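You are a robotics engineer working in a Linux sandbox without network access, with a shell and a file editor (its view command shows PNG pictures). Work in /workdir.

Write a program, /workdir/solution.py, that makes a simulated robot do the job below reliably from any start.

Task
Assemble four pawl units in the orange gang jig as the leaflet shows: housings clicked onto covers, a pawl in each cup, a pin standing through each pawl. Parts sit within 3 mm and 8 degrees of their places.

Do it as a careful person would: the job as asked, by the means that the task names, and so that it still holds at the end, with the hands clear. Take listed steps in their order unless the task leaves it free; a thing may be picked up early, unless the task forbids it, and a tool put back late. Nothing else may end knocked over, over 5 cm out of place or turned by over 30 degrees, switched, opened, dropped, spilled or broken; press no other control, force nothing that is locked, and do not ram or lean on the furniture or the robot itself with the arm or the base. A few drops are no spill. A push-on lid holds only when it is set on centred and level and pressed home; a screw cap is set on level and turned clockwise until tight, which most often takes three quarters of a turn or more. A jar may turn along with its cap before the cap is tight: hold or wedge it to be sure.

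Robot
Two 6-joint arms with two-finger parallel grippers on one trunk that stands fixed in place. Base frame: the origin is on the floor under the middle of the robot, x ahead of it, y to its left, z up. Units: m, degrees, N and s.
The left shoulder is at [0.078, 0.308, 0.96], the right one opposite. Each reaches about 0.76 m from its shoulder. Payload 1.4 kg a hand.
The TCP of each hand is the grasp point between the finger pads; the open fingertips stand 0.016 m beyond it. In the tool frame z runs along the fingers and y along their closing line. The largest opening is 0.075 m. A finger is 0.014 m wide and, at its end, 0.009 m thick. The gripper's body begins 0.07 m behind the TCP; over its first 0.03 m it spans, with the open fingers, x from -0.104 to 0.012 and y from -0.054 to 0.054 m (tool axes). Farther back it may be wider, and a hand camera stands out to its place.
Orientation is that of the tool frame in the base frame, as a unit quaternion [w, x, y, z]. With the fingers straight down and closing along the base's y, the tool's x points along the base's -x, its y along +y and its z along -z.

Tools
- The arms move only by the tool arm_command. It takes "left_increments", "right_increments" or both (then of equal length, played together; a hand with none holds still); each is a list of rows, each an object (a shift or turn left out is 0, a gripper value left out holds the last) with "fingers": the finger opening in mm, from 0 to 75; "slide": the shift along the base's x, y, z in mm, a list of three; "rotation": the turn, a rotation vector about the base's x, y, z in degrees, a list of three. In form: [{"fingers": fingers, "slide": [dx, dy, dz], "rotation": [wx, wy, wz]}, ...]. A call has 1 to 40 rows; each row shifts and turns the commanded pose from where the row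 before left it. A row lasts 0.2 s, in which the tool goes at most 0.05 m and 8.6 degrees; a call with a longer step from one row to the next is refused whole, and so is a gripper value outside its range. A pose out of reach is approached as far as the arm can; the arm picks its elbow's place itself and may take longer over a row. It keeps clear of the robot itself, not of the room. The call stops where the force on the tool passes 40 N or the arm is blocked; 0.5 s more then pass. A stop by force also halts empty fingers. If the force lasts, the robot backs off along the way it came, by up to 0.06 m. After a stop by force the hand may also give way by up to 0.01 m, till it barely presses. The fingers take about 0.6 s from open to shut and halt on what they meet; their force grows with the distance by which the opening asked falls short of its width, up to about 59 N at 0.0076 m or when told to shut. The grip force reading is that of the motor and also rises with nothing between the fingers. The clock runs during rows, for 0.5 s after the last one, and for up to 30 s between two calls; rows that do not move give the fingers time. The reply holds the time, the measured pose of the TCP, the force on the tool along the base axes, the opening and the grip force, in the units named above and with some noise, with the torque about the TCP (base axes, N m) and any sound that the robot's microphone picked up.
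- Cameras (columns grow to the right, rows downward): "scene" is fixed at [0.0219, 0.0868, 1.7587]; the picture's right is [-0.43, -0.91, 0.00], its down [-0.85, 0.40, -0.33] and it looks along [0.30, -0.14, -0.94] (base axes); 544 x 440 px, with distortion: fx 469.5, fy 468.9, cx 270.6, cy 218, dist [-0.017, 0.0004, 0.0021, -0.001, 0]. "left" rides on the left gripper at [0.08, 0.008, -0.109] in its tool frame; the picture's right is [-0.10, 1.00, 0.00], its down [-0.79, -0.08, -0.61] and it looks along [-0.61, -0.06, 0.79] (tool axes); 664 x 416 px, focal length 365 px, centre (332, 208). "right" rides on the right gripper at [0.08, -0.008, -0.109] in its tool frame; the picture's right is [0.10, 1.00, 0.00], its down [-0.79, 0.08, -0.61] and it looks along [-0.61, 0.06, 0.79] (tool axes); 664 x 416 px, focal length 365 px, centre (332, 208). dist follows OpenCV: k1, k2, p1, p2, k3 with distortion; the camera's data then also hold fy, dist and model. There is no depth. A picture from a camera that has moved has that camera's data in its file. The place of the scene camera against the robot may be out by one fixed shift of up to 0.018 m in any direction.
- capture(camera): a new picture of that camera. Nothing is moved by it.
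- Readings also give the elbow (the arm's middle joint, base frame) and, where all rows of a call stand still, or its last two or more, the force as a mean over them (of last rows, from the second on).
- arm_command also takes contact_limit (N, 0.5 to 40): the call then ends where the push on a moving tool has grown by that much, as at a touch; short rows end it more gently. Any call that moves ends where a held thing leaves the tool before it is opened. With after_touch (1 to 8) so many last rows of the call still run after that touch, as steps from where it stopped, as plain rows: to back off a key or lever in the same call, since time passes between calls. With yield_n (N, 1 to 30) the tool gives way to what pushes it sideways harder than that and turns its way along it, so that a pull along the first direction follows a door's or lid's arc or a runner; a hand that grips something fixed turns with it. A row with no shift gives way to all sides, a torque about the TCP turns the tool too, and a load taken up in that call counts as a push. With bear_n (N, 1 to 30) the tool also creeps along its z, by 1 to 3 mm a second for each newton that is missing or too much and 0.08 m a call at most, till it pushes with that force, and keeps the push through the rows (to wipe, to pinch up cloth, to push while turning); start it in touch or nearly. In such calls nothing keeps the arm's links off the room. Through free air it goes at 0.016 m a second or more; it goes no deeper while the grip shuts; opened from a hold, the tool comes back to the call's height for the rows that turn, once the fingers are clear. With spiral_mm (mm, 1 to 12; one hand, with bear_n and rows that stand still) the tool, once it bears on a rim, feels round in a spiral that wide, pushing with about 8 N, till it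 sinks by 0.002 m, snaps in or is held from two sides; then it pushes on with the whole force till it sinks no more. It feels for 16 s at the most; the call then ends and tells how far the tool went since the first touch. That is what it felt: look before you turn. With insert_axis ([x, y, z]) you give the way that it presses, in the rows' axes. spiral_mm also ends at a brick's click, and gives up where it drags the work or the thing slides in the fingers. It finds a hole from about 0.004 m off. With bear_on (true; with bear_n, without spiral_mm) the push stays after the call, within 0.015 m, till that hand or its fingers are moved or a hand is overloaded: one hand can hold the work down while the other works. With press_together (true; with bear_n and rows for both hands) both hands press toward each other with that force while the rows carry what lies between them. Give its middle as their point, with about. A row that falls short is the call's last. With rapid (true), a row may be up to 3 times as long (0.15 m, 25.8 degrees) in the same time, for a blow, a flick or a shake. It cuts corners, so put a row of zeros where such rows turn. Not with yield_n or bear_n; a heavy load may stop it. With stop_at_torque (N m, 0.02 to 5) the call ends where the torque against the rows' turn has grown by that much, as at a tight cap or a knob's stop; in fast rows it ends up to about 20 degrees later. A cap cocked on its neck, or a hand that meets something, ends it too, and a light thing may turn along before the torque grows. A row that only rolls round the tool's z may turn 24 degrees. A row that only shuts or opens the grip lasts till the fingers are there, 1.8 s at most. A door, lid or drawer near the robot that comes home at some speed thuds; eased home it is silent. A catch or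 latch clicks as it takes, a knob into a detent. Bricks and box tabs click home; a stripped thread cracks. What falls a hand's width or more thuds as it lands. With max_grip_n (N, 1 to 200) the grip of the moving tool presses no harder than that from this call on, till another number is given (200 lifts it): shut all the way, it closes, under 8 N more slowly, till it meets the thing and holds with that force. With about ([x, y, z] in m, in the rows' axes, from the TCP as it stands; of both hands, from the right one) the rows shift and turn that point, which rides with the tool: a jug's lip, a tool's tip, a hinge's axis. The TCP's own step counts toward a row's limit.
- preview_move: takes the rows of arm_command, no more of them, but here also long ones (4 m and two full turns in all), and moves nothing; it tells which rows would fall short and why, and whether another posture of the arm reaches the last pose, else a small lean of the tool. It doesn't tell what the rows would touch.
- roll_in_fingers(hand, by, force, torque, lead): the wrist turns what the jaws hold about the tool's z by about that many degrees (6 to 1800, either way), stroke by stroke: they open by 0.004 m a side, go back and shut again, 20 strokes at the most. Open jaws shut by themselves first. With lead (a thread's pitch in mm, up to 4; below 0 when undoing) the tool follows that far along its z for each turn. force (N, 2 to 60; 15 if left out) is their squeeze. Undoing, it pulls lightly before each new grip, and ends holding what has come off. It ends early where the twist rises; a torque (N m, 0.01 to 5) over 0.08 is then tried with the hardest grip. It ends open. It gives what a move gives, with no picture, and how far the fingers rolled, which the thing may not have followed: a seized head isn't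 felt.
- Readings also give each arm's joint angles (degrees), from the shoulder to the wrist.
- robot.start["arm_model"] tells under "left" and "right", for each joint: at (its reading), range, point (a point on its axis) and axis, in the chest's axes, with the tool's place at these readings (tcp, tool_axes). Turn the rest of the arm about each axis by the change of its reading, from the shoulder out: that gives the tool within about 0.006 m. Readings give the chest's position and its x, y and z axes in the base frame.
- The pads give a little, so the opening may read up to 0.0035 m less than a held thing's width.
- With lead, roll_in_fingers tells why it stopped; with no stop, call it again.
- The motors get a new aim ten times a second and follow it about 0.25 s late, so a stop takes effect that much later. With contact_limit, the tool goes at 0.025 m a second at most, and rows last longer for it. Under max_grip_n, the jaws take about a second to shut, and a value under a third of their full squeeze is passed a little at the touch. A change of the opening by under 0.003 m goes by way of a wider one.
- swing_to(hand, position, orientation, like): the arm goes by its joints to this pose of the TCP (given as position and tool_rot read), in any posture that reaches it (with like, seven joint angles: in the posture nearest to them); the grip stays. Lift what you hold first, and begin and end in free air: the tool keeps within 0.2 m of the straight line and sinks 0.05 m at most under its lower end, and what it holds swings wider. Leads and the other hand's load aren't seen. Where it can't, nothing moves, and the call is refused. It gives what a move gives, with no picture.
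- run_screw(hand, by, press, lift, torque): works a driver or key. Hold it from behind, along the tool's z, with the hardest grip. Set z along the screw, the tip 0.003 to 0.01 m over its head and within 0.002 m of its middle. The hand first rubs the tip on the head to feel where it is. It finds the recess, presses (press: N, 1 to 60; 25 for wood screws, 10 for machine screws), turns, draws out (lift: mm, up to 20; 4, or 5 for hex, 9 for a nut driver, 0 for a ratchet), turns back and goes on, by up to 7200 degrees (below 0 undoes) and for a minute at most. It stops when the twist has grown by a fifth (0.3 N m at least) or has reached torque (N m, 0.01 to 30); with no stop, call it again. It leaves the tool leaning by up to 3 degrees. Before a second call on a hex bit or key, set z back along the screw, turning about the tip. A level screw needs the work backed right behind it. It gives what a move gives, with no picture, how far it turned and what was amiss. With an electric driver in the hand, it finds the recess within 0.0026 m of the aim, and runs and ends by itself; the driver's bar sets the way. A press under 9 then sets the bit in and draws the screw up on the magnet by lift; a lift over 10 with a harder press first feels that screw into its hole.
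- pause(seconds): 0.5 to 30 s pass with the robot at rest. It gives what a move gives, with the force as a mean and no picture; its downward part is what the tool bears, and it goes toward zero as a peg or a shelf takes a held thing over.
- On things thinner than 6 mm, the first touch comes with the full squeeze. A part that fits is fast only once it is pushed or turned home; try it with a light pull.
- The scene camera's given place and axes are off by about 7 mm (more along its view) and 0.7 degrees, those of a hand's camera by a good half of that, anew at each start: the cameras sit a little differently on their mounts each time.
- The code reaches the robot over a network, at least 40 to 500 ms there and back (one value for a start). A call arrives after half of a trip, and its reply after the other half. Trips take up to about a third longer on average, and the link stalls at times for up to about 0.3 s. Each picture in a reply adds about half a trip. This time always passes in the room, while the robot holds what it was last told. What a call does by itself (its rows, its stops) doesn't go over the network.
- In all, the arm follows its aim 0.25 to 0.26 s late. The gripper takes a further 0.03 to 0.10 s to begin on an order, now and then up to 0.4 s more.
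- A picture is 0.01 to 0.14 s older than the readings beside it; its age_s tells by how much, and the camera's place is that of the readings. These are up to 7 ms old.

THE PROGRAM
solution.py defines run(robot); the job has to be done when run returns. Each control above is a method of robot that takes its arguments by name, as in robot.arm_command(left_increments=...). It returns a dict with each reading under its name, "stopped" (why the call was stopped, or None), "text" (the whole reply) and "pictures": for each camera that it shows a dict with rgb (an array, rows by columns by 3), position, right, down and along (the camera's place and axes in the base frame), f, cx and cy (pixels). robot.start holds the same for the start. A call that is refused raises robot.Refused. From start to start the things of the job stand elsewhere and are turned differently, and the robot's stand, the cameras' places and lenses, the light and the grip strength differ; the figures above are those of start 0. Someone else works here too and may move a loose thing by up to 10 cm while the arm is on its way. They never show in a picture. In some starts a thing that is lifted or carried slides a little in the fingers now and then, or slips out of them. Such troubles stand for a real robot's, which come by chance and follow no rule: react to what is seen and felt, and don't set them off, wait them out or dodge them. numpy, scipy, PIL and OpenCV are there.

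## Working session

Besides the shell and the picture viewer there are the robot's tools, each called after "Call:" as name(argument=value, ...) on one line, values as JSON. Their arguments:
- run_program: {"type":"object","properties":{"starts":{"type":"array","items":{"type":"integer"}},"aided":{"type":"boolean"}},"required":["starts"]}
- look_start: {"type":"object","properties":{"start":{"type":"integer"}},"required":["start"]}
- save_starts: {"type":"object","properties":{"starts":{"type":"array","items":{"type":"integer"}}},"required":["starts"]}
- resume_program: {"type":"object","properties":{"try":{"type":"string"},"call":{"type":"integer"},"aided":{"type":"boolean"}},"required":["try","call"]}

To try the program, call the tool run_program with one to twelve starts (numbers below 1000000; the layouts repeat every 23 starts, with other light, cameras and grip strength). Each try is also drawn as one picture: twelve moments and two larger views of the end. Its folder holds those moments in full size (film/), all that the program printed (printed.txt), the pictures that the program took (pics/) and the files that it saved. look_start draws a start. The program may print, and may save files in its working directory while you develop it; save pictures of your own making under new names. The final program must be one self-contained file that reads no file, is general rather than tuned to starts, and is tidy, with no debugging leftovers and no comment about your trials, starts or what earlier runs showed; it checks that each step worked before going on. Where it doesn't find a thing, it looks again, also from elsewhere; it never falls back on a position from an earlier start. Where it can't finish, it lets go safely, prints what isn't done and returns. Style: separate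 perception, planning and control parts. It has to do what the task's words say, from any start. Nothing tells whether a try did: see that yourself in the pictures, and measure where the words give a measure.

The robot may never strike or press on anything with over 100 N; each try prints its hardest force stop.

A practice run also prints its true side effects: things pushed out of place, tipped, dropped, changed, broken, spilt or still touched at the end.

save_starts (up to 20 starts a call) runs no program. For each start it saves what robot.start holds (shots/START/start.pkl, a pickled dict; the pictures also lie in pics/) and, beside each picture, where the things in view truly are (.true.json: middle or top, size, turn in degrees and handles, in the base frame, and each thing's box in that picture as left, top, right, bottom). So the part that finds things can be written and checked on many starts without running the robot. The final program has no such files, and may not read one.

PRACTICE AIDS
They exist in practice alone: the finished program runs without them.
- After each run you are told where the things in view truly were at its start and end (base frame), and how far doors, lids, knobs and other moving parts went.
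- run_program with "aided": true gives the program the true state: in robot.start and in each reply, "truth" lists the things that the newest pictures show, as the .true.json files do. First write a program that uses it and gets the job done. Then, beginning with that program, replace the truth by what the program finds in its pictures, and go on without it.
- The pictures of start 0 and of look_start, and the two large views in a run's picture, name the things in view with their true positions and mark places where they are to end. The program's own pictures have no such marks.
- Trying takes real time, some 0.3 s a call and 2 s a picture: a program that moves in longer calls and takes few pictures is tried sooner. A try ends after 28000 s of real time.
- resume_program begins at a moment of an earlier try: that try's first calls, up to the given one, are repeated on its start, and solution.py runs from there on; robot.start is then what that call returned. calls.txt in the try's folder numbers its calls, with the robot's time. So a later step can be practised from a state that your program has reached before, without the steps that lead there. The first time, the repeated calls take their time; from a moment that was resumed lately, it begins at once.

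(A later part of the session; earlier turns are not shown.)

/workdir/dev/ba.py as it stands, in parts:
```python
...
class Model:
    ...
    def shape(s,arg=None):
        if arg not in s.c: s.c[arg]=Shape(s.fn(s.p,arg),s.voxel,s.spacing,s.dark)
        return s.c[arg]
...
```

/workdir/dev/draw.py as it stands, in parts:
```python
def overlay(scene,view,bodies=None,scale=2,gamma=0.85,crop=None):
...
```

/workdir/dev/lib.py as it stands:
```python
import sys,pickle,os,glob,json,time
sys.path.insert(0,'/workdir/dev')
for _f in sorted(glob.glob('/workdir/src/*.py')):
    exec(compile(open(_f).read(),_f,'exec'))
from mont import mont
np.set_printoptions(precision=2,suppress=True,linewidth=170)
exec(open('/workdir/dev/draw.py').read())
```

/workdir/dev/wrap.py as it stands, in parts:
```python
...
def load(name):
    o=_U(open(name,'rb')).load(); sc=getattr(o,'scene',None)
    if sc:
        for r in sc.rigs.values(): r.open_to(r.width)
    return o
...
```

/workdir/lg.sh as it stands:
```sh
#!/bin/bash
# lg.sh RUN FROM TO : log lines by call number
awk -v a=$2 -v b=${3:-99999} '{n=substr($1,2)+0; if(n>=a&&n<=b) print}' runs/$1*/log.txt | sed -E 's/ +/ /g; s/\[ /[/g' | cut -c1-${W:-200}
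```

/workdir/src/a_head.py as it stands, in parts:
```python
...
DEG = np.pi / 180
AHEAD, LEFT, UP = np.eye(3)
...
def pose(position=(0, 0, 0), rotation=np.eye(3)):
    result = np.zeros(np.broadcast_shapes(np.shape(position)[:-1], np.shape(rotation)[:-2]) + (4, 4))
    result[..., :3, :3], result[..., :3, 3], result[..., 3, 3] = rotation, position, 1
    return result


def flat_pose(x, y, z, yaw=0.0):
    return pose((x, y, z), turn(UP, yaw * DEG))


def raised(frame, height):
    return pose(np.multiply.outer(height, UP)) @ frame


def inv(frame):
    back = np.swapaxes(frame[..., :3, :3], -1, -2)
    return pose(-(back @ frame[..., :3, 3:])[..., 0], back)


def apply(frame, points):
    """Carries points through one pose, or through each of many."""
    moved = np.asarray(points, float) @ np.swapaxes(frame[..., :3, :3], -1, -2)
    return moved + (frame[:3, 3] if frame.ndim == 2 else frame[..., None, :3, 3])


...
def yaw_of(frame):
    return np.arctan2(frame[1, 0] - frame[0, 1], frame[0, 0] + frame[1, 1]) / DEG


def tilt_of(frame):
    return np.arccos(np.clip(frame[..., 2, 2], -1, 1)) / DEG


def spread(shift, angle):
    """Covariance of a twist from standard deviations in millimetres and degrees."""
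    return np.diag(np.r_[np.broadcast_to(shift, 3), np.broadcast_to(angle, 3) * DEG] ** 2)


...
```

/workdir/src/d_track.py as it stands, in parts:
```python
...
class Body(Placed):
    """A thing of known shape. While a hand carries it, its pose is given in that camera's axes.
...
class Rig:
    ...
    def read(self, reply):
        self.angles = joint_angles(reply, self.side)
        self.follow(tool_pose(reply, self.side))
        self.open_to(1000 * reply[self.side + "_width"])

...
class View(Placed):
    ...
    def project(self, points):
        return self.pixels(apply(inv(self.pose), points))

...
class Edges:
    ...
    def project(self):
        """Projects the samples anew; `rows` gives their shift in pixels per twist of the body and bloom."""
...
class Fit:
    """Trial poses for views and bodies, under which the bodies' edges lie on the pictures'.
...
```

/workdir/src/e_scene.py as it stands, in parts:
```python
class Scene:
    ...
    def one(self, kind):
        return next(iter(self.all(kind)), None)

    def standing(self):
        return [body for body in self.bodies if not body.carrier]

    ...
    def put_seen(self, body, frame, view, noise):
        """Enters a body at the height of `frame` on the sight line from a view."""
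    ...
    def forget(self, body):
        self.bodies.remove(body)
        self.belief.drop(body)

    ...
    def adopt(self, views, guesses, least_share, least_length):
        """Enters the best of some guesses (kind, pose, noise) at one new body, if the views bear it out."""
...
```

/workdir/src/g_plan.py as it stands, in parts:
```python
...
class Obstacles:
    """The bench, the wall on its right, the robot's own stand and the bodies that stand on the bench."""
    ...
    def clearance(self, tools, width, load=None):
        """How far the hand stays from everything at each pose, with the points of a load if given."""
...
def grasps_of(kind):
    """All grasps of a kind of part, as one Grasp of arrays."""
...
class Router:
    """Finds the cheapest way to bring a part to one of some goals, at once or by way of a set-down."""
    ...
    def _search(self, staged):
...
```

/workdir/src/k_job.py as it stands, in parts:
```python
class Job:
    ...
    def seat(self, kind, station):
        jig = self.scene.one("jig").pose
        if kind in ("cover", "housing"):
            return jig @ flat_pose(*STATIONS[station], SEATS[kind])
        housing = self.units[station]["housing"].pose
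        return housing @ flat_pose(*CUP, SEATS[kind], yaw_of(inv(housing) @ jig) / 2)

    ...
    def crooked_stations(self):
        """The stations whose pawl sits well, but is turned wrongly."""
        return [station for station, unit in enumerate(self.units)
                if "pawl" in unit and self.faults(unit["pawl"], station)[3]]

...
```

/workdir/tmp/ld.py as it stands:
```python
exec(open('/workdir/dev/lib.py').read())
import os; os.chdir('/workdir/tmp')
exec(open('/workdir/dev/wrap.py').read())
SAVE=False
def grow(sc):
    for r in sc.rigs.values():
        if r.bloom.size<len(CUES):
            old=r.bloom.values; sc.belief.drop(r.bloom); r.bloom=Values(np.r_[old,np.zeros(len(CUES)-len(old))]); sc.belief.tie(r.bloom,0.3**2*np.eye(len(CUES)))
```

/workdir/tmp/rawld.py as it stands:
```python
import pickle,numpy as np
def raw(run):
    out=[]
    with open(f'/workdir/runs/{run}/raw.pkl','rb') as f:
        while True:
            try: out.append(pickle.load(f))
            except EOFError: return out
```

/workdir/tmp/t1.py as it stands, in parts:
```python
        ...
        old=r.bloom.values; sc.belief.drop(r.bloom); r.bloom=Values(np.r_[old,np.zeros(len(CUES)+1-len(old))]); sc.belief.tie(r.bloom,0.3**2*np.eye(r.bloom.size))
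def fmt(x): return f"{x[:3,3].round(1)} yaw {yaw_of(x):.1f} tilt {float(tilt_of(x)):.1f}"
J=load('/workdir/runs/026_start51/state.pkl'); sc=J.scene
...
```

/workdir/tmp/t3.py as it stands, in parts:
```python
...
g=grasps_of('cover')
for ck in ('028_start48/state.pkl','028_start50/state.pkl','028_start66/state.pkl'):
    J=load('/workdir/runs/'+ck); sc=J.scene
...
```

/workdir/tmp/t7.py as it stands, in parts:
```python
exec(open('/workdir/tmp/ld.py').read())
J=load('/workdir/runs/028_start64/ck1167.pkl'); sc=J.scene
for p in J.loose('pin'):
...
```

```bash
cd /workdir && grep TEXT runs/034_start70/log.txt | cut -c1-330; cat > tmp/t10.py <<'E'
import sys
exec(open('/workdir/tmp/ld.py').read()); exec(open('/workdir/tmp/rawld.py').read())
R=raw(sys.argv[1]); a,b=map(int,sys.argv[2:4])
for p,r in zip(R,R[1:]):
    if a<=r['n']<=b: print(r['n'],r['tag'],'cmd-q0',((r['qc']-p['q'])/DEG)[:5],'dq',((r['q']-p['q'])/DEG)[:5],'dtip',(apply(r['read'],35*UP)-apply(p['read'],35*UP)).round(1))
E
python3 tmp/t10.py 034_start70 1 70
```

```text
[115 147s] TEXT None | left hand out of reach, approached as far as the arm can: row 9 (row 9: the arm would meet the other arm; short by 0.015 m and 5.0 degrees) / left joints allow a turn about the tool's z of: [0.0, -80.0]
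2 go cmd-q0 [ 0.38  2.98  3.35 -5.75  0.66] dq [ 0.07  2.69  3.18 -5.49  0.18] dtip [ -0.6   0.4 -27. ]
3 go cmd-q0 [ 0.3   1.42  1.39 -2.65  0.47] dq [ 0.08  1.24  1.09 -2.32  0.04] dtip [  0.3  -0.4 -10.9]
4 creep cmd-q0 [ 0.01  0.01 -0.   -0.38  0.02] dq [-0.27 -0.07  0.05 -0.28 -0.09] dtip [1.5 0.7 0. ]
5 creep cmd-q0 [ 0.03  0.66 -0.   -0.    0.02] dq [-0.04  0.35 -0.    0.04  0.05] dtip [-1.   0.7 -1.6]
6 fing cmd-q0 [ 0.02  0.   -0.    0.    0.02] dq [ 0.05 -0.02 -0.04  0.09  0.03] dtip [-0.1 -0.   0.3]
7 creep cmd-q0 [ 0.02  0.   -0.01 -0.4   0.02] dq [ 0.01  0.03 -0.08  0.02 -0.01] dtip [ 0.3 -0.2  0.1]
8 creep cmd-q0 [ 0.03 -0.   -0.   -0.4   0.02] dq [ 0.14  0.04 -0.22 -0.02 -0.01] dtip [ 1.2 -1.2  0.5]
9 creep cmd-q0 [ 0.03  0.82 -0.01  0.01  0.02] dq [ 0.04  0.4   0.03 -0.07 -0.05] dtip [-1.  -0.1 -2. ]
10 creep cmd-q0 [ 0.02  0.56 -0.01  0.    0.02] dq [-0.05  0.16  0.03 -0.05  0.01] dtip [-0.3  0.4 -0.9]
11 creep cmd-q0 [ 0.02  0.8  -0.01 -0.    0.01] dq [-0.    0.57  0.   -0.02  0.01] dtip [-1.5  0.5 -2.7]
12 creep cmd-q0 [ 0.02 -0.01  0.01 -0.49  0.02] dq [ 0.1  -0.15  0.04 -0.45  0.07] dtip [ 2.1 -1.   0.2]
13 creep cmd-q0 [ 0.01  0.64 -0.01  0.01  0.02] dq [0.05 0.33 0.01 0.02 0.11] dtip [-1.   0.3 -1.6]
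14 creep cmd-q0 [ 0.02 -0.01  0.01 -0.36  0.02] dq [-0.1   0.04 -0.08  0.05 -0.1 ] dtip [0.3 0.1 0.1]
15 creep cmd-q0 [ 0.02  0.01 -0.02 -0.38  0.02] dq [-0.   -0.03  0.03 -0.08  0.02] dtip [ 0.3  0.  -0. ]
16 creep cmd-q0 [ 0.02  0.72  0.   -0.01  0.02] dq [-0.1   0.22  0.1  -0.11 -0.06] dtip [-0.7  0.5 -1.4]
17 creep cmd-q0 [ 0.02  0.55 -0.02  0.01  0.02] dq [ 0.01  0.08  0.02 -0.07  0.05] dtip [-0.   0.2 -0.5]
18 creep cmd-q0 [ 0.02  0.53 -0.   -0.01  0.02] dq [ 0.01  0.05  0.01 -0.04 -0.  ] dtip [ 0.  -0.1 -0.3]
19 go cmd-q0 [-0.28 -3.69 -1.23  3.47  0.42] dq [-0.13 -2.93 -1.19  3.4   0.24] dtip [ 0.3  1.2 19.9]
20 go cmd-q0 [ 0.06  1.09  1.62 -2.79 -0.47] dq [ 0.14  0.89  1.32 -2.29 -0.32] dtip [-1.  -1.3 -9.9]
21 creep cmd-q0 [ 0.02 -0.04  0.03 -0.53  0.02] dq [-0.08  0.04  0.03 -0.41  0.07] dtip [ 1.8  0.  -0.6]
22 creep cmd-q0 [ 0.02  0.6   0.03 -0.02  0.02] dq [-0.07  0.44 -0.05  0.09 -0.03] dtip [-1.1  0.7 -1.8]
23 creep cmd-q0 [ 0.02 -0.05  0.04 -0.37  0.02] dq [ 0.08 -0.02 -0.08  0.08  0.01] dtip [ 0.1 -0.5  0.4]
24 creep cmd-q0 [ 0.01 -0.05  0.04 -0.41  0.02] dq [ 0.13 -0.11  0.2  -0.54  0.  ] dtip [ 1.2 -1.1 -0.5]
25 creep cmd-q0 [ 0.02 -0.04  0.02  0.37  0.02] dq [0.1  0.02 0.16 0.2  0.21] dtip [-2.   0.9 -0.5]
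26 creep cmd-q0 [ 0.02 -0.04  0.03 -0.38  0.02] dq [ 0.14 -0.06  0.03 -0.35  0.12] dtip [ 1.5 -0.8 -0.1]
27 creep cmd-q0 [ 0.02 -0.05  0.02  0.34  0.02] dq [-0.26  0.06  0.15  0.25 -0.12] dtip [-2.   1.6 -0.5]
28 creep cmd-q0 [ 0.01 -0.04  0.03 -0.43  0.33] dq [ 0.02 -0.05  0.02 -0.24  0.23] dtip [ 1.2  0.3 -0.1]
29 fing cmd-q0 [ 0.03 -0.04  0.02 -0.02  0.03] dq [ 0.06  0.03 -0.05  0.12 -0.05] dtip [-0.5 -0.3  0.1]
30 creep cmd-q0 [ 0.02 -0.04  0.04 -0.52  0.02] dq [ 0.07 -0.03  0.03 -0.51  0.  ] dtip [ 2.1 -1.1 -0.3]
31 creep cmd-q0 [ 0.01  0.6   0.02 -0.01  0.02] dq [0.08 0.17 0.08 0.08 0.19] dtip [-1.2  0.6 -1. ]
32 creep cmd-q0 [ 0.01 -0.05  0.04 -0.41 -0.33] dq [ 0.   -0.07  0.01 -0.17 -0.2 ] dtip [ 0.7 -1.   0.2]
33 creep cmd-q0 [ 0.01  0.73  0.03 -0.02  0.02] dq [-0.07  0.42 -0.02  0.11  0.01] dtip [-1.3  0.9 -1.8]
34 creep cmd-q0 [ 0.02 -0.05  0.03 -0.44  0.03] dq [-0.16 -0.03  0.17 -0.32 -0.  ] dtip [ 0.7  0.6 -0.6]
35 creep cmd-q0 [ 0.02 -0.04  0.03 -0.38  0.02] dq [ 0.1  -0.01  0.02 -0.1   0.02] dtip [ 0.2 -0.5 -0.1]
36 creep cmd-q0 [ 0.03  0.55  0.04 -0.02  0.02] dq [-0.06  0.28  0.03 -0.02 -0.02] dtip [-0.7  0.5 -1.4]
37 creep cmd-q0 [ 0.02 -0.06  0.04 -0.46  0.02] dq [-0.02 -0.05  0.02 -0.49 -0.05] dtip [ 2.2 -0.8 -0.2]
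38 creep cmd-q0 [ 0.02 -0.06  0.04  0.34  0.02] dq [-0.02  0.02  0.15  0.06  0.06] dtip [-1.2  0.7 -0.5]
39 creep cmd-q0 [ 0.02  0.52  0.03 -0.02  0.02] dq [0.13 0.2  0.09 0.03 0.02] dtip [-1.5 -0.1 -1.2]
40 creep cmd-q0 [ 0.01 -0.06  0.04 -0.43 -0.3 ] dq [ 0.01 -0.07  0.12 -0.28 -0.18] dtip [ 0.4 -0.8 -0.2]
41 go cmd-q0 [-0.49 -2.94 -2.42  4.76 -0.47] dq [-0.46 -2.56 -2.23  4.47 -0.4 ] dtip [ 1.2  0.8 22.2]
42 go cmd-q0 [ 0.6   1.55  1.43 -2.58  0.6 ] dq [ 0.45  1.05  1.56 -2.55  0.26] dtip [ -1.6  -1.1 -11.7]
43 creep cmd-q0 [ 0.01 -0.02 -0.01 -0.45  0.02] dq [ 0.03 -0.    0.02 -0.38 -0.03] dtip [ 1.4 -0.8 -0.3]
44 creep cmd-q0 [ 0.01  0.63  0.01 -0.    0.02] dq [0.02 0.08 0.14 0.07 0.16] dtip [-1.3  0.8 -0.8]
45 creep cmd-q0 [ 0.02  0.53  0.01 -0.    0.02] dq [-0.02  0.31  0.03 -0.09 -0.07] dtip [-0.7 -0.  -1.6]
46 creep cmd-q0 [ 0.02 -0.03  0.02 -0.44  0.35] dq [ 0.01  0.05 -0.04 -0.02  0.24] dtip [ 0.5  0.6 -0.2]
47 creep cmd-q0 [ 0.01 -0.03  0.01 -0.4   0.02] dq [-0.    0.02 -0.01 -0.02  0.  ] dtip [ 0.1  0.  -0.1]
48 creep cmd-q0 [ 0.02 -0.02  0.   -0.42  0.02] dq [0. 0. 0. 0. 0.] dtip [0. 0. 0.]
49 creep cmd-q0 [ 0.01 -0.03  0.   -0.46  0.03] dq [ 0.01  0.   -0.   -0.   -0.01] dtip [ 0.  -0.1  0. ]
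50 creep cmd-q0 [ 0.02 -0.02 -0.01 -0.49  0.02] dq [ 0.02 -0.07  0.01 -0.44 -0.02] dtip [ 2.1 -0.8  0. ]
51 creep cmd-q0 [ 0.01 -0.02 -0.01  0.42  0.02] dq [-0.02 -0.04  0.11  0.05 -0.06] dtip [-0.9  0.2 -0.1]
52 fing cmd-q0 [ 0.02 -0.03  0.01 -0.01  0.02] dq [-0.09 -0.   -0.    0.    0.04] dtip [ 0.2  0.5 -0. ]
53 creep cmd-q0 [0.01 0.66 0.01 0.   0.02] dq [ 0.02  0.48  0.01 -0.02 -0.02] dtip [-1.3  0.2 -2.3]
54 creep cmd-q0 [ 0.03 -0.03  0.   -0.47  0.02] dq [-0.02 -0.05  0.03 -0.46  0.02] dtip [ 2.1 -0.5 -0.2]
55 creep cmd-q0 [ 0.02  0.66  0.01 -0.    0.03] dq [-0.    0.43 -0.01  0.12  0.  ] dtip [-1.6  0.6 -1.9]
56 creep cmd-q0 [ 0.01 -0.02 -0.   -0.43  0.02] dq [ 0.05  0.1  -0.26 -0.01  0.05] dtip [ 1.5 -0.6  0.3]
57 creep cmd-q0 [ 0.02  0.77  0.02 -0.02  0.02] dq [-0.27  0.5   0.   -0.09 -0.06] dtip [-0.6  1.4 -2.4]
58 creep cmd-q0 [ 0.01  0.47 -0.01  0.01  0.02] dq [ 0.02 -0.03  0.02  0.02 -0.01] dtip [-0.2 -0.1  0.1]
59 creep cmd-q0 [0.02 0.53 0.01 0.01 0.02] dq [ 0.03 -0.03  0.07 -0.02  0.02] dtip [-0.3  0.  -0.1]
60 go cmd-q0 [  5.07  24.53 -50.44  25.88  -0.57] dq [  5.08  23.81 -49.6   25.21  -0.44] dtip [ 117.8 -103.5   46.3]
61 go cmd-q0 [-0.62  1.73  3.67 -4.99  0.48] dq [-0.44  1.51  3.21 -4.56  0.27] dtip [  2.9   3.4 -25.7]
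62 go cmd-q0 [-0.19  0.77  2.01 -2.56 -0.02] dq [ 0.04  0.4   2.25 -2.56  0.05] dtip [ -1.6   0.6 -12.7]
63 creep cmd-q0 [ 0.01  0.01 -0.06 -0.41  0.02] dq [ 0.12 -0.01  0.08 -0.57  0.04] dtip [ 1.8 -1.6 -0.5]
64 creep cmd-q0 [ 0.    0.   -0.04  0.42  0.01] dq [-0.06  0.03  0.02  0.11 -0.05] dtip [-0.5  0.5 -0.2]
65 fing cmd-q0 [ 0.01  0.   -0.05  0.03  0.02] dq [ 0.04 -0.01  0.09  0.16 -0.03] dtip [-1.4  0.1 -0.2]
66 creep cmd-q0 [ 0.    0.01 -0.07 -0.42  0.02] dq [ 0.14  0.05 -0.51 -0.04 -0.02] dtip [ 2.3 -2.1  1.6]
67 creep cmd-q0 [ 0.01  0.01 -0.05  0.45  0.02] dq [0.06 0.03 0.13 0.38 0.23] dtip [-2.3  1.4 -0.7]
68 creep cmd-q0 [ 0.    0.   -0.03 -0.46  0.02] dq [-0.14  0.06 -0.51 -0.14 -0.1 ] dtip [ 3.5 -0.7  1.5]
69 creep cmd-q0 [ 0.01  0.01 -0.05  0.45  0.02] dq [ 0.07 -0.01 -0.03  0.06 -0.02] dtip [-0.3 -0.5  0.2]
70 creep cmd-q0 [-0.    0.01 -0.06  0.48  0.01] dq [-0.    0.01  0.21  0.01  0.05] dtip [-1.1  0.7 -0.9]
```

```bash
cd /workdir && W=170 ./lg.sh 028_start48 0 | grep  "EXAMINED\|TRUE\|TROUBLE" | uniq | head -30;  W=170 ./lg.sh 028_start48 0 | tail -22; cat > tmp/t11.py <<'E'
exec(open('/workdir/tmp/ld.py').read())
J=load('/workdir/runs/028_start70/ck1106.pkl'); sc=J.scene
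st=J.crooked_stations()[0]; pawl=J.units[st]['pawl']; print(st,pawl.pose[:3,3],yaw_of(pawl.pose),tilt_of(pawl.pose), (inv(J.seat('pawl',st))@pawl.pose)[:3,3])
start=raised(pawl.pose,1); goal=start@flat_pose(0,0,0,-yaw_of(inv(J.seat('pawl',st))@start))
R=Router(sc,pawl,start,[goal],0,(),J.shunned); print(R._search(False),R.checked.sum(1),np.isfinite(R.costs).sum(1))
g=grasps_of('pawl'); k=np.nonzero((g.width==7.6))[0]; T=start@g.pose[k]; k=k[T[:,2,2]<-0.97]; T=start@g.pose[k]
for b in sc.standing():
    O=Obstacles(sc,[x for x in sc.standing() if x is not b]); c=[O.clearance(T,w) for w in (7.6,15.6)]
    if np.min(c)<3: print(b.kind,b.middle,np.percentile(c,[0,50,100],axis=1).T.ravel())
E
python3 tmp/t11.py
```

```text
[78 226s] EXAMINED cover 0 [-0.4 0.4 0.3] yaw 0.1 tilt 0.3 [0.69 582.41] [0 0 0 0]
[102 271s] EXAMINED cover 1 [-0.3 -0.2 0.9] yaw -0.2 tilt 0.1 [0.9 608.28] [0 0 0 0]
[102 271s] TROUBLE no cover can be picked up
[104 294s] TROUBLE no cover can be picked up
[136 372s] EXAMINED housing 1 [0.2 0.4 -0.1] yaw -0.3 tilt 0.1 [0.66 1110.27] [0 0 0 0]
[162 414s] EXAMINED housing 0 [0.2 -0.1 0.7] yaw -0.2 tilt 0.4 [0.62 981. ] [0 0 0 0]
[226 548s] EXAMINED pawl 0 [0.7 -0. -0.5] yaw -1.1 tilt 1.2 [0.93 182.12] [0 0 0 0]
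[265 602s] EXAMINED pawl 1 [-0.5 -0.2 -0.2] yaw -1.0 tilt 1.2 [0.96 203.93] [0 0 0 0]
[454 801s] EXAMINED pin 1 [-0.4 0. 0.1] yaw -0.7 tilt 1.1 [0.68 40.99] [0 0 0 0]
[543 908s] EXAMINED pin 0 [-0. 0. 0.2] yaw -0.4 tilt 0.6 [0.7 49.15] [0 0 0 0]
[545 913s] move r [357.1 -60.5 136.6] by 40.0 err [0.9 0.43 0.92] rot [0.11 -0.12 -0.02] F [-0.5, 0.4, -0.4] w 75.0
[546 917s] move r [270. -450. 240.] by 412.6 err [0.44 1.12 1.2 ] rot [-0.15 -0.05 0.18] F [-1.2, 1.0, -1.5] w 75.0
[546 917s] jig [331.7 -25.8 25.7] z0 0.31 yaw 1.2 tilt 0.2 
[546 917s] strip [482.3 197.4 9.7] z0 -0.27 yaw 1.2 tilt 0.1 
[546 917s] rack [491. -242.5 7.6] z0 -0.82 yaw 1.2 tilt 0.1 
[546 917s] leaflet [661.4 59.9 133.5] z0 0.0 yaw -3.0 tilt 0.0 
[546 917s] cover [244.8 -187.9 15.6] z0 0.68 yaw 8.4 tilt 0.1 
[546 917s] cover [281. -311.6 15.4] z0 0.5 yaw 79.2 tilt 0.2 
[546 917s] housing [461.9 364.6 17. ] z0 -0.19 yaw 59.8 tilt 0.2 
[546 917s] housing [332.3 330.8 17.3] z0 0.17 yaw -15.7 tilt 0.2 
[546 917s] pin [492.2 -308.6 19.5] z0 6.96 yaw 1.2 tilt 0.9 
[546 917s] pin [491.5 -264.5 19.4] z0 6.87 yaw 1.2 tilt 0.4 
[546 917s] cover [391.9 -74.8 34. ] z0 19.13 yaw 1.1 tilt 0.7 
[546 917s] cover [390.5 25.6 33.3] z0 18.21 yaw 0.7 tilt 4.0 
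[546 917s] housing [385.4 25.6 54. ] z0 36.81 yaw -1.8 tilt 0.3 
[546 917s] housing [386.6 -74.6 53.9] z0 36.69 yaw -1.5 tilt 0.3 
[546 917s] pawl [483.1 217.9 20.3] z0 15.58 yaw -49.0 tilt 0.3 
[546 917s] pawl [481.2 261.5 20.4] z0 15.6 yaw -88.9 tilt 0.3 
[546 917s] pawl [361.1 -56.8 50.2] z0 45.48 yaw -1.6 tilt 0.7 
[546 917s] pawl [359.2 43.2 50.2] z0 45.36 yaw -3.6 tilt 2.9 
[546 917s] pin [357.5 43.5 53. ] z0 40.46 yaw -1.3 tilt 1.4 
[546 917s] pin [359.4 -56.8 53.4] z0 40.88 yaw -0.6 tilt 0.7 
2 [356.24  37.04  44.63] 11.945351680414673 4.797691100170624 [ 0.13 -2.9  -1.95]
(np.float64(inf), [(0, np.int64(1), np.int64(0))]) [713   0] [ 72 970]
jig [432.06  71.97  25.61] [ 3.02  9.12 15.01  2.97  7.17 15.6 ]
housing [383.17  21.73  54.3 ] [0. 0. 0. 0. 0. 0.]
housing [382.   121.62  54.4 ] [ 0.   35.97 44.89  0.   33.76 44.75]
pawl [357.64  37.27  49.52] [0.   0.   0.03 1.17 3.76 4.03]
pin [356.3   39.41  53.73] [0.   0.   1.44 2.18 2.98 5.25]
```

```bash
cd /workdir && cat dev/draw.py; cat > tmp/t12.py <<'E'
exec(open('/workdir/tmp/ld.py').read())
import sys
ims=[]
for run,ck,st in (('028_start48',454,1),('028_start48',543,0),('028_start70',1106,2),('028_start64',989,2),('028_start56',864,0),('028_start56',1126,2),('028_start66',565,0)):
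    J=load(f'/workdir/runs/{run}/ck{ck}.pkl'); sc=J.scene; views=sc.views[-3:]; pawl=J.units[st]['pawl']; seat=J.seat('pawl',st)
    f=lambda x:f"{x[:3,3].round(1)} yaw {yaw_of(x):.1f} tilt {float(tilt_of(x)):.1f}"
    print(run,ck,'tracked',f(inv(seat)@pawl.pose),'housing',yaw_of(inv(sc.one('jig').pose)@J.units[st]['housing'].pose))
    sc.forget(pawl)
    for spin in (-21,-14,-7,0,7,14,21):
        b=Body('pawl',seat@flat_pose(0,0,0,spin)); sc.put_seen(b,b.pose,views[-1],spread(0.7,(2,2,6))); fit=Fit(sc,views,[b]); sc.forget(b)
        print('  ',spin,f(inv(seat)@fit.poses[b]),round(fit.shares[b],2),round(fit.lengths[b]))
    b=sc.adopt(views,[('pawl',seat@flat_pose(0,0,0,spin),spread(0.7,(2,2,6))) for spin in (0,-14,14)],0.3,30)
    for v in views:
        c=v.project(b.middle).astype(int); o=overlay(sc,v); k=o.shape[1]//v.rgb.shape[1]
        raw=cv2.getRectSubPix(v.rgb[...,::-1].astype(np.uint8).copy(),(90,90),tuple(map(float,c))); raw=(255*(cv2.resize(raw,(270,270),interpolation=cv2.INTER_CUBIC)/255.)**0.6).astype(np.uint8)
        ims+= [raw,cv2.resize(cv2.getRectSubPix(o,(90*k,90*k),tuple(map(float,c*k))),(270,270))]
cv2.imwrite('m.png',np.vstack([np.hstack(ims[i:i+6]) for i in range(0,24,6)]))
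E
python3 tmp/t12.py
```

```text
def overlay(scene,view,bodies=None,scale=2,gamma=0.85,crop=None):
    im=(255*(view.rgb[:,:,::-1]/255)**gamma).astype(np.uint8)
    im=cv2.resize(im,None,fx=scale,fy=scale,interpolation=cv2.INTER_CUBIC)
    if bodies is None: bodies=[b for b in scene.standing() if b.kind!='leaflet']+[view.rig.held or view.rig.hand]
    for b in bodies:
        if not len(b.shape.points): continue
        e=Edges(view,b,scene.others(view,b))
        if len(e.index)<3: continue
        o,s=e.search(2.0)
        for p,oo,ss in zip(e.pixels,o,s):
            q=np.round(((p+0.5)*scale-0.5)*16).astype(int)
            cv2.circle(im,tuple(q),12,(0,255,0) if ss>0.3 and abs(oo)<0.8 else (255,0,255),-1,cv2.LINE_AA,4)
        f,l=e.agreement(); c=(e.pixels.min(0)*scale).astype(int)
        cv2.putText(im,f'{f/l:.2f}',(int(c[0]),max(12,int(c[1]))),0,0.45,(0,255,255),1)
    if crop is not None:
        x0,x1,y0,y1=[int(c*scale) for c in crop]; im=im[max(0,y0):y1,max(0,x0):x1]
    return im
028_start48 454 tracked [-0.4 -0.2 -0.9] yaw -2.1 tilt 4.3 housing -3.046429570582792
   -21 [-0.5 -0.  -0.6] yaw -9.8 tilt 0.6 0.87 237
   -14 [-0.4 -0.  -0.6] yaw -9.5 tilt 0.5 0.88 240
   -7 [-0.4  0.  -0.7] yaw -9.1 tilt 0.4 0.86 245
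   0 [-0.4 -0.  -0.7] yaw -8.8 tilt 0.5 0.86 245
   7 [-0.4 -0.  -0.7] yaw -8.7 tilt 0.5 0.86 249
   14 [-0.4  0.  -0.7] yaw -8.1 tilt 0.7 0.85 242
   21 [-0.5 -0.  -0.6] yaw 16.2 tilt 0.3 0.47 248
028_start48 543 tracked [-0.1  0.2 -0.7] yaw -1.4 tilt 0.4 housing -2.680580043142129
   -21 [-0.1  0.2 -0.6] yaw -1.8 tilt 0.6 0.89 256
   -14 [-0.1  0.2 -0.6] yaw -1.7 tilt 0.4 0.89 250
   -7 [-0.1  0.2 -0.6] yaw -1.5 tilt 0.5 0.88 253
   0 [-0.1  0.2 -0.6] yaw -1.3 tilt 0.4 0.88 251
   7 [-0.1  0.2 -0.6] yaw -1.1 tilt 0.5 0.88 253
   14 [-0.1  0.1 -0.6] yaw -1.0 tilt 0.4 0.87 257
   21 [-0.1  0.1 -0.6] yaw -0.7 tilt 0.6 0.87 257
028_start70 1106 tracked [ 0.1 -2.9 -1.9] yaw 13.0 tilt 4.9 housing -2.990023464973454
   -21 [-0.3  0.1 -0.6] yaw -12.4 tilt 0.9 0.91 300
   -14 [-0.3  0.1 -0.6] yaw -12.3 tilt 0.9 0.91 302
   -7 [-0.3  0.1 -0.6] yaw -12.3 tilt 0.8 0.91 303
   0 [-0.3  0.1 -0.6] yaw -12.2 tilt 0.8 0.91 302
   7 [-0.3  0.1 -0.6] yaw -12.1 tilt 0.7 0.9 299
   14 [-0.3  0.1 -0.6] yaw -12.0 tilt 0.9 0.9 303
   21 [-0.3  0.1 -0.6] yaw -12.1 tilt 0.5 0.86 298
028_start64 989 tracked [ 0.5 -0.6 -0.7] yaw 6.3 tilt 0.6 housing 1.08900528277538
   -21 [ 0.3 -0.5 -0.5] yaw 5.6 tilt 0.7 0.78 298
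   -14 [ 0.3 -0.5 -0.5] yaw 5.9 tilt 0.3 0.79 301
   -7 [ 0.3 -0.5 -0.5] yaw 6.0 tilt 0.2 0.79 299
   0 [ 0.3 -0.5 -0.4] yaw 6.2 tilt 0.2 0.79 305
   7 [ 0.3 -0.5 -0.4] yaw 6.4 tilt 0.3 0.79 304
   14 [ 0.3 -0.5 -0.5] yaw 6.5 tilt 0.4 0.79 304
   21 [ 0.3 -0.5 -0.5] yaw 6.8 tilt 0.6 0.79 301
028_start56 864 tracked [ 0.2 -0.1 -0.7] yaw 1.4 tilt 0.4 housing 2.8845438933778325
   -21 [ 0.2 -0.2 -0.6] yaw 1.2 tilt 0.7 0.91 290
   -14 [ 0.2 -0.2 -0.6] yaw 1.3 tilt 0.6 0.91 287
   -7 [ 0.2 -0.2 -0.6] yaw 1.4 tilt 0.5 0.91 287
   0 [ 0.2 -0.2 -0.6] yaw 1.5 tilt 0.4 0.91 285
   7 [ 0.2 -0.1 -0.6] yaw 1.6 tilt 0.3 0.92 285
   14 [ 0.2 -0.2 -0.6] yaw 1.7 tilt 0.3 0.91 285
   21 [ 0.2 -0.1 -0.6] yaw 1.8 tilt 0.2 0.92 285
028_start56 1126 tracked [ 0.7 -0.1 -0.7] yaw 1.1 tilt 0.2 housing 1.6761167998599014
   -21 [ 0.7 -0.1 -0.6] yaw 0.7 tilt 0.2 0.93 299
   -14 [ 0.7 -0.1 -0.6] yaw 0.8 tilt 0.1 0.93 300
   -7 [ 0.6 -0.1 -0.6] yaw 1.0 tilt 0.2 0.94 295
   0 [ 0.6 -0.1 -0.6] yaw 1.1 tilt 0.2 0.93 300
   7 [ 0.6 -0.1 -0.6] yaw 1.2 tilt 0.3 0.93 298
   14 [ 0.6 -0.1 -0.6] yaw 1.3 tilt 0.3 0.93 297
   21 [ 0.6 -0.1 -0.6] yaw 1.4 tilt 0.4 0.93 295
028_start66 565 tracked [-0.   0.1 -0.6] yaw -0.5 tilt 0.1 housing -1.6014213691842762
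   -21 [-0.   0.1 -0.5] yaw -0.9 tilt 0.1 0.91 249
   -14 [-0.   0.1 -0.5] yaw -0.8 tilt 0.1 0.9 249
   -7 [-0.   0.1 -0.6] yaw -0.7 tilt 0.1 0.9 249
   0 [-0.   0.1 -0.6] yaw -0.6 tilt 0.1 0.91 248
   7 [-0.   0.1 -0.5] yaw -0.5 tilt 0.1 0.9 249
   14 [-0.   0.1 -0.6] yaw -0.4 tilt 0.1 0.9 248
   21 [-0.   0.1 -0.6] yaw -0.3 tilt 0.1 0.9 249
```

View /workdir/tmp/m.png

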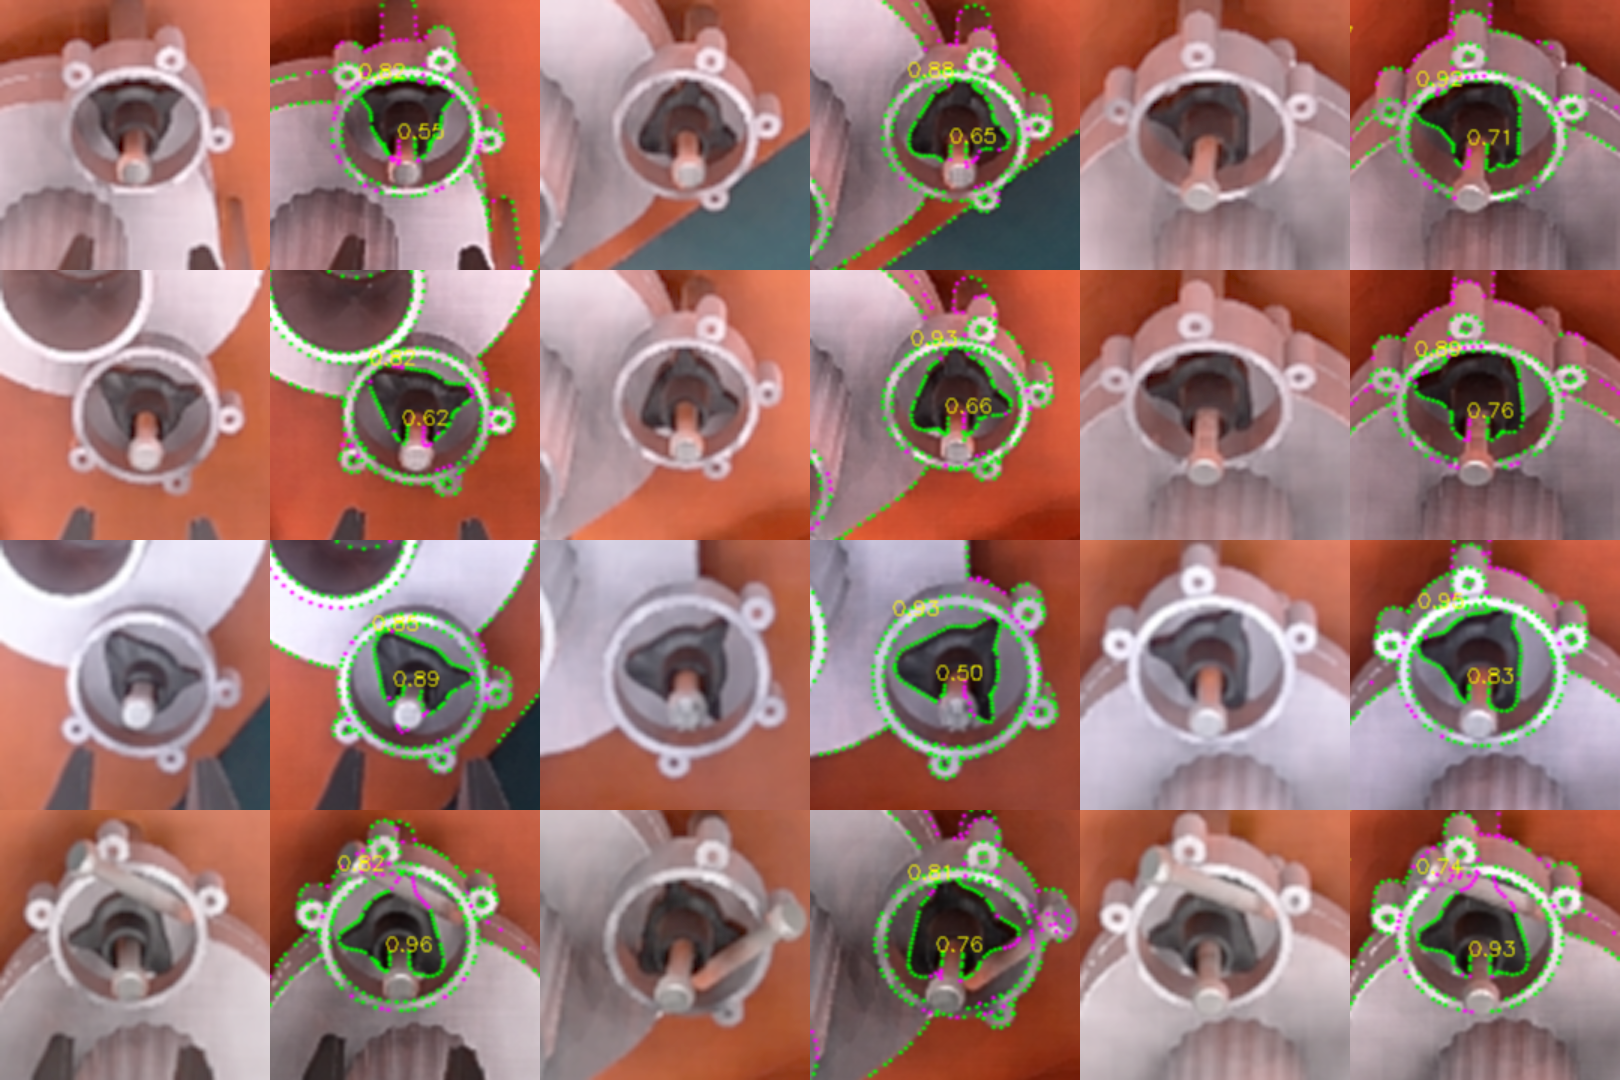

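```bash
cd /workdir && W=220 ./lg.sh 028_start64 796 880 | grep -v adopt | head -50; ls runs/028_start64/ov | awk -F. '$1>815 && $1<876' | tr '\n' ' '; cat cr.py
```

```text
[796 1644s] fingers 30.9 30.8 jitter [0.8 0.6 0.8]
[796 1644s] TROUBLE a pose is out of reach
[796 1644s] GRIP pin [535.9 -69.2 7.7] yaw 2.3 tilt 1.3 right True w 5 tip [1.2 0. 19.7] roll 0 goal [299.9 91.4 41.6] yaw 121.5 tilt 0.3 lean 15 16
[797 1654s] move r [533.1 -69.3 76.1] by 23.0 err [0.75 -0.8 0.03] rot [0.3 -0.32 0.23] F [2.5, 2.4, -0.4] w 30.8
[798 1656s] fingers 12.9 13.1 jitter [-0.2 0.1 -1.1]
[799 1656s] look right 0.3s shift [1.11 0.15] han0.81/779 rac0.87/1721 pin0.61/81 pin0.68/74 pin0.64/69
[800 1659s] move r [533. -70.9 55.5] by 20.4 err [-1.28 0.03 -3.58] rot [-0.07 0.45 0.05] F [1.4, 0.5, 1.7] w 13.1
[801 1659s] look right 0.3s shift [1.05 0.24] han0.87/780 rac0.85/1813 pin0.71/92 pin0.67/82 pin0.59/80
[802 1661s] move r [533. -70.9 46.5] by 6.4 err [-0.06 -0.33 0.02] rot [-0.13 -0.02 -0.22] F [0.1, 0.1, -0.5] w 13.1
[803 1661s] look right 0.3s shift [0.35 0.18] han0.87/780 rac0.84/1838 pin0.61/98 pin0.72/85 pin0.59/84
[807 1667s] creep True n 4 from [-0.4 -0.2 3.1] to [1. 0.2 0.3]
[808 1667s] look right 0.3s shift [0.6 0.09] han0.87/783 rac0.83/1855 pin0.65/97 pin0.76/89 pin0.69/88
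[809 1669s] fingers 0 3.4 jitter [-0.6 -0.3 1.1]
[810 1669s] look right 0.3s shift [1.55 0.13] pin0.51/48 rac0.82/1829 pin0.57/99 pin0.72/88
[811 1672s] fingers 12.9 13.3 jitter [0.5 0.1 1.2]
[812 1674s] move r [532.3 -70.7 55.3] by 7.9 err [0.73 -0.38 0.32] rot [0.12 0.06 -0.16] F [0.5, 0.5, -0.4] w 13.3
[813 1674s] look right 0.5s shift [0.15 0.1 ] han0.87/783 rac0.86/1845 pin0.59/88 pin0.80/83 pin0.61/80
[814 1677s] move r [533.6 -70.5 46.8] by 8.8 err [-0.66 0.1 -0.53] rot [-0.02 0.13 -0.12] F [-1.0, -0.1, 0.1] w 13.3
[815 1677s] look right 0.3s shift [0.99 0.19] han0.87/783 rac0.85/1811 pin0.55/96 pin0.74/84 pin0.62/87
[817 1680s] creep True n 2 from [-0.9 0.5 3.1] to [-0.7 0.3 0.4]
[818 1680s] look right 0.3s shift [0.52 0.03] han0.87/783 rac0.84/1824 pin0.63/98 pin0.75/86 pin0.65/88
[819 1683s] fingers 0 3.3 jitter [0.3 -0.2 0.2]
[820 1683s] look right 0.3s shift [0.71 0.2 ] pin0.50/44 rac0.83/1809 pin0.64/97 pin0.77/86
[821 1686s] fingers 12.9 13.2 jitter [0.1 0. -0. ]
[822 1688s] move r [531.4 -69.8 53.7] by 9.2 err [0.24 0.72 -1.15] rot [0.03 0.26 0.05] F [3.0, 1.8, -0.6] w 13.2
[823 1688s] look right 0.4s shift [0.58 0.13] han0.87/783 rac0.83/1851 pin0.59/90 pin0.73/84 pin0.60/83
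[824 1690s] move r [533.7 -69.5 46.2] by 7.1 err [-0.35 0.9 0.08] rot [0.18 -0.2 0.19] F [-3.3, -0.9, 1.0] w 13.2
[825 1690s] look right 0.4s shift [1.05 0.17] han0.87/783 rac0.85/1813 pin0.58/93 pin0.70/83 pin0.62/87
[828 1695s] creep True n 3 from [-0.4 1.2 4. ] to [0.3 -0.2 0.7]
[829 1695s] look right 0.3s shift [0.92 0.08] han0.87/783 rac0.86/1842 pin0.60/94 pin0.75/88 pin0.67/86
[831 1698s] creep True n 2 from [0.5 -0.7 1. ] to [0.3 -0.8 0.4]
[832 1698s] look right 0.2s shift [0.3 0.11] han0.87/783 rac0.83/1841 pin0.59/95 pin0.83/90 pin0.70/87
[833 1701s] fingers 0 3.4 jitter [0. -0.1 -0.6]
[834 1701s] look right 0.3s shift [0.61 0.17] pin0.50/41 rac0.82/1824 pin0.63/95 pin0.65/88
[834 1701s] GRIPPED w 3.4 [-2.3 0. -0.7 0.8 -1.5 -1.2]
[835 1705s] move r [534.3 -70.4 74.9] by 32.0 err [3.21 1.48 10.14] rot [0.42 -0.98 -0.05] F [4.2, 2.2, 0.0] w 3.4
[836 1705s] look right 0.2s shift [0.92 0.18] pin0.59/83 rac0.93/1727 pin0.63/74 pin0.76/70
[836 1705s] PICKED pin w 3.4 inhand [-1.9 0.3 -1.1 1.7 -2.1 -1.6]
[837 1710s] move r [298.3 90.7 150. ] by 294.6 err [-0.61 -0.18 -2.6 ] rot [-0.03 -0.13 -0.2 ] F [1.1, 1.3, 0.1] w 3.4
[838 1711s] move r [298.3 90.7 120.6] by 26.8 err [0.06 -0. -4.04] rot [-0.43 0.17 -0.15] F [-0.5, -0.4, 1.3] w 3.4
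[839 1711s] look right 0.7s shift [0.7 0.2] pin0.60/74 jig0.73/960 hou0.87/768 hou0.95/165 hou0.84/1207 hou0.88/549 paw0.72/44 paw0.34/60 paw0.68/101 pin0.68/29
[840 1715s] move r [298. 90.5 99.6] by 16.4 err [0.04 1.01 1.1 ] rot [-0.17 -0.12 0.25] F [1.7, 2.5, 0.0] w 3.4
[841 1715s] look right 0.5s shift [0.65 0.15] pin0.76/70 jig0.72/1020 hou0.87/780 hou0.90/168 hou0.87/1205 hou0.86/492 paw0.63/39 paw0.27/52 paw0.70/88 pin0.93/32
[859 1736s] creep False n 18 from [-0.2 -0.1 11.1] to [0.7 2.3 -5.4]
[860 1736s] look right 0.7s shift [0.31 0.27] pin0.64/27 jig0.72/1126 hou0.86/753 hou0.87/159 hou0.88/1198 hou0.85/438 paw0.50/38 paw0.80/56 paw0.79/41 pin0.90/41
[860 1736s] DOWN [2.2 0.8 -5.5] yaw 0.5 tilt 0.7 inhand [10.4 1. 36. ] w 3.5
[860 1736s] creep False n 0 from [0.9 3.1 -4.9] to [0.9 3.1 -4.9]
[861 1736s] look right 0.7s shift [0.14 0.02] pin0.58/21 jig0.71/1135 hou0.86/753 hou0.86/159 hou0.87/1205 hou0.87/438 paw0.53/38 paw0.82/56 paw0.76/43 pin0.90/42
[869 1749s] creep False n 8 from [0.9 3.1 4.7] to [1.1 3.8 2.4]
[870 1749s] look right 1.0s shift [0.29 0.21] pin0.55/27 jig0.73/1118 str0.86/18 hou0.86/759 hou0.88/150 hou0.88/1155 hou0.85/444 paw0.56/42 paw0.90/52 paw0.67/56 pin0.85/45
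0818.jpg 0820.jpg 0823.jpg 0825.jpg 0829.jpg 0832.jpg 0834.jpg 0836.jpg 0839.jpg 0841.jpg 0860.jpg 0861.jpg 0870.jpg 0873.jpg import sys,glob,cv2; sys.path.insert(0,'dev'); from mont import mont
# cr.py RUN cols scale x0 x1 y0 y1 n...   (crop of overlays, in picture pixels)
r=sorted(glob.glob(f'runs/{sys.argv[1]}*'))[0]; x0,x1,y0,y1=[2*int(a) for a in sys.argv[4:8]]; ns=sys.argv[8:]
mont([cv2.imread(f'{r}/ov/{int(n):04d}.jpg')[y0:y1,x0:x1] for n in ns],int(sys.argv[2]),'tmp/m.png',float(sys.argv[3]),ns)
```

```bash
cd /workdir && python3 cr.py 028_start64 4 1.6 260 400 150 290 818 820 834 836 839 841 860 861 870 873
```

```text
(no output)
```

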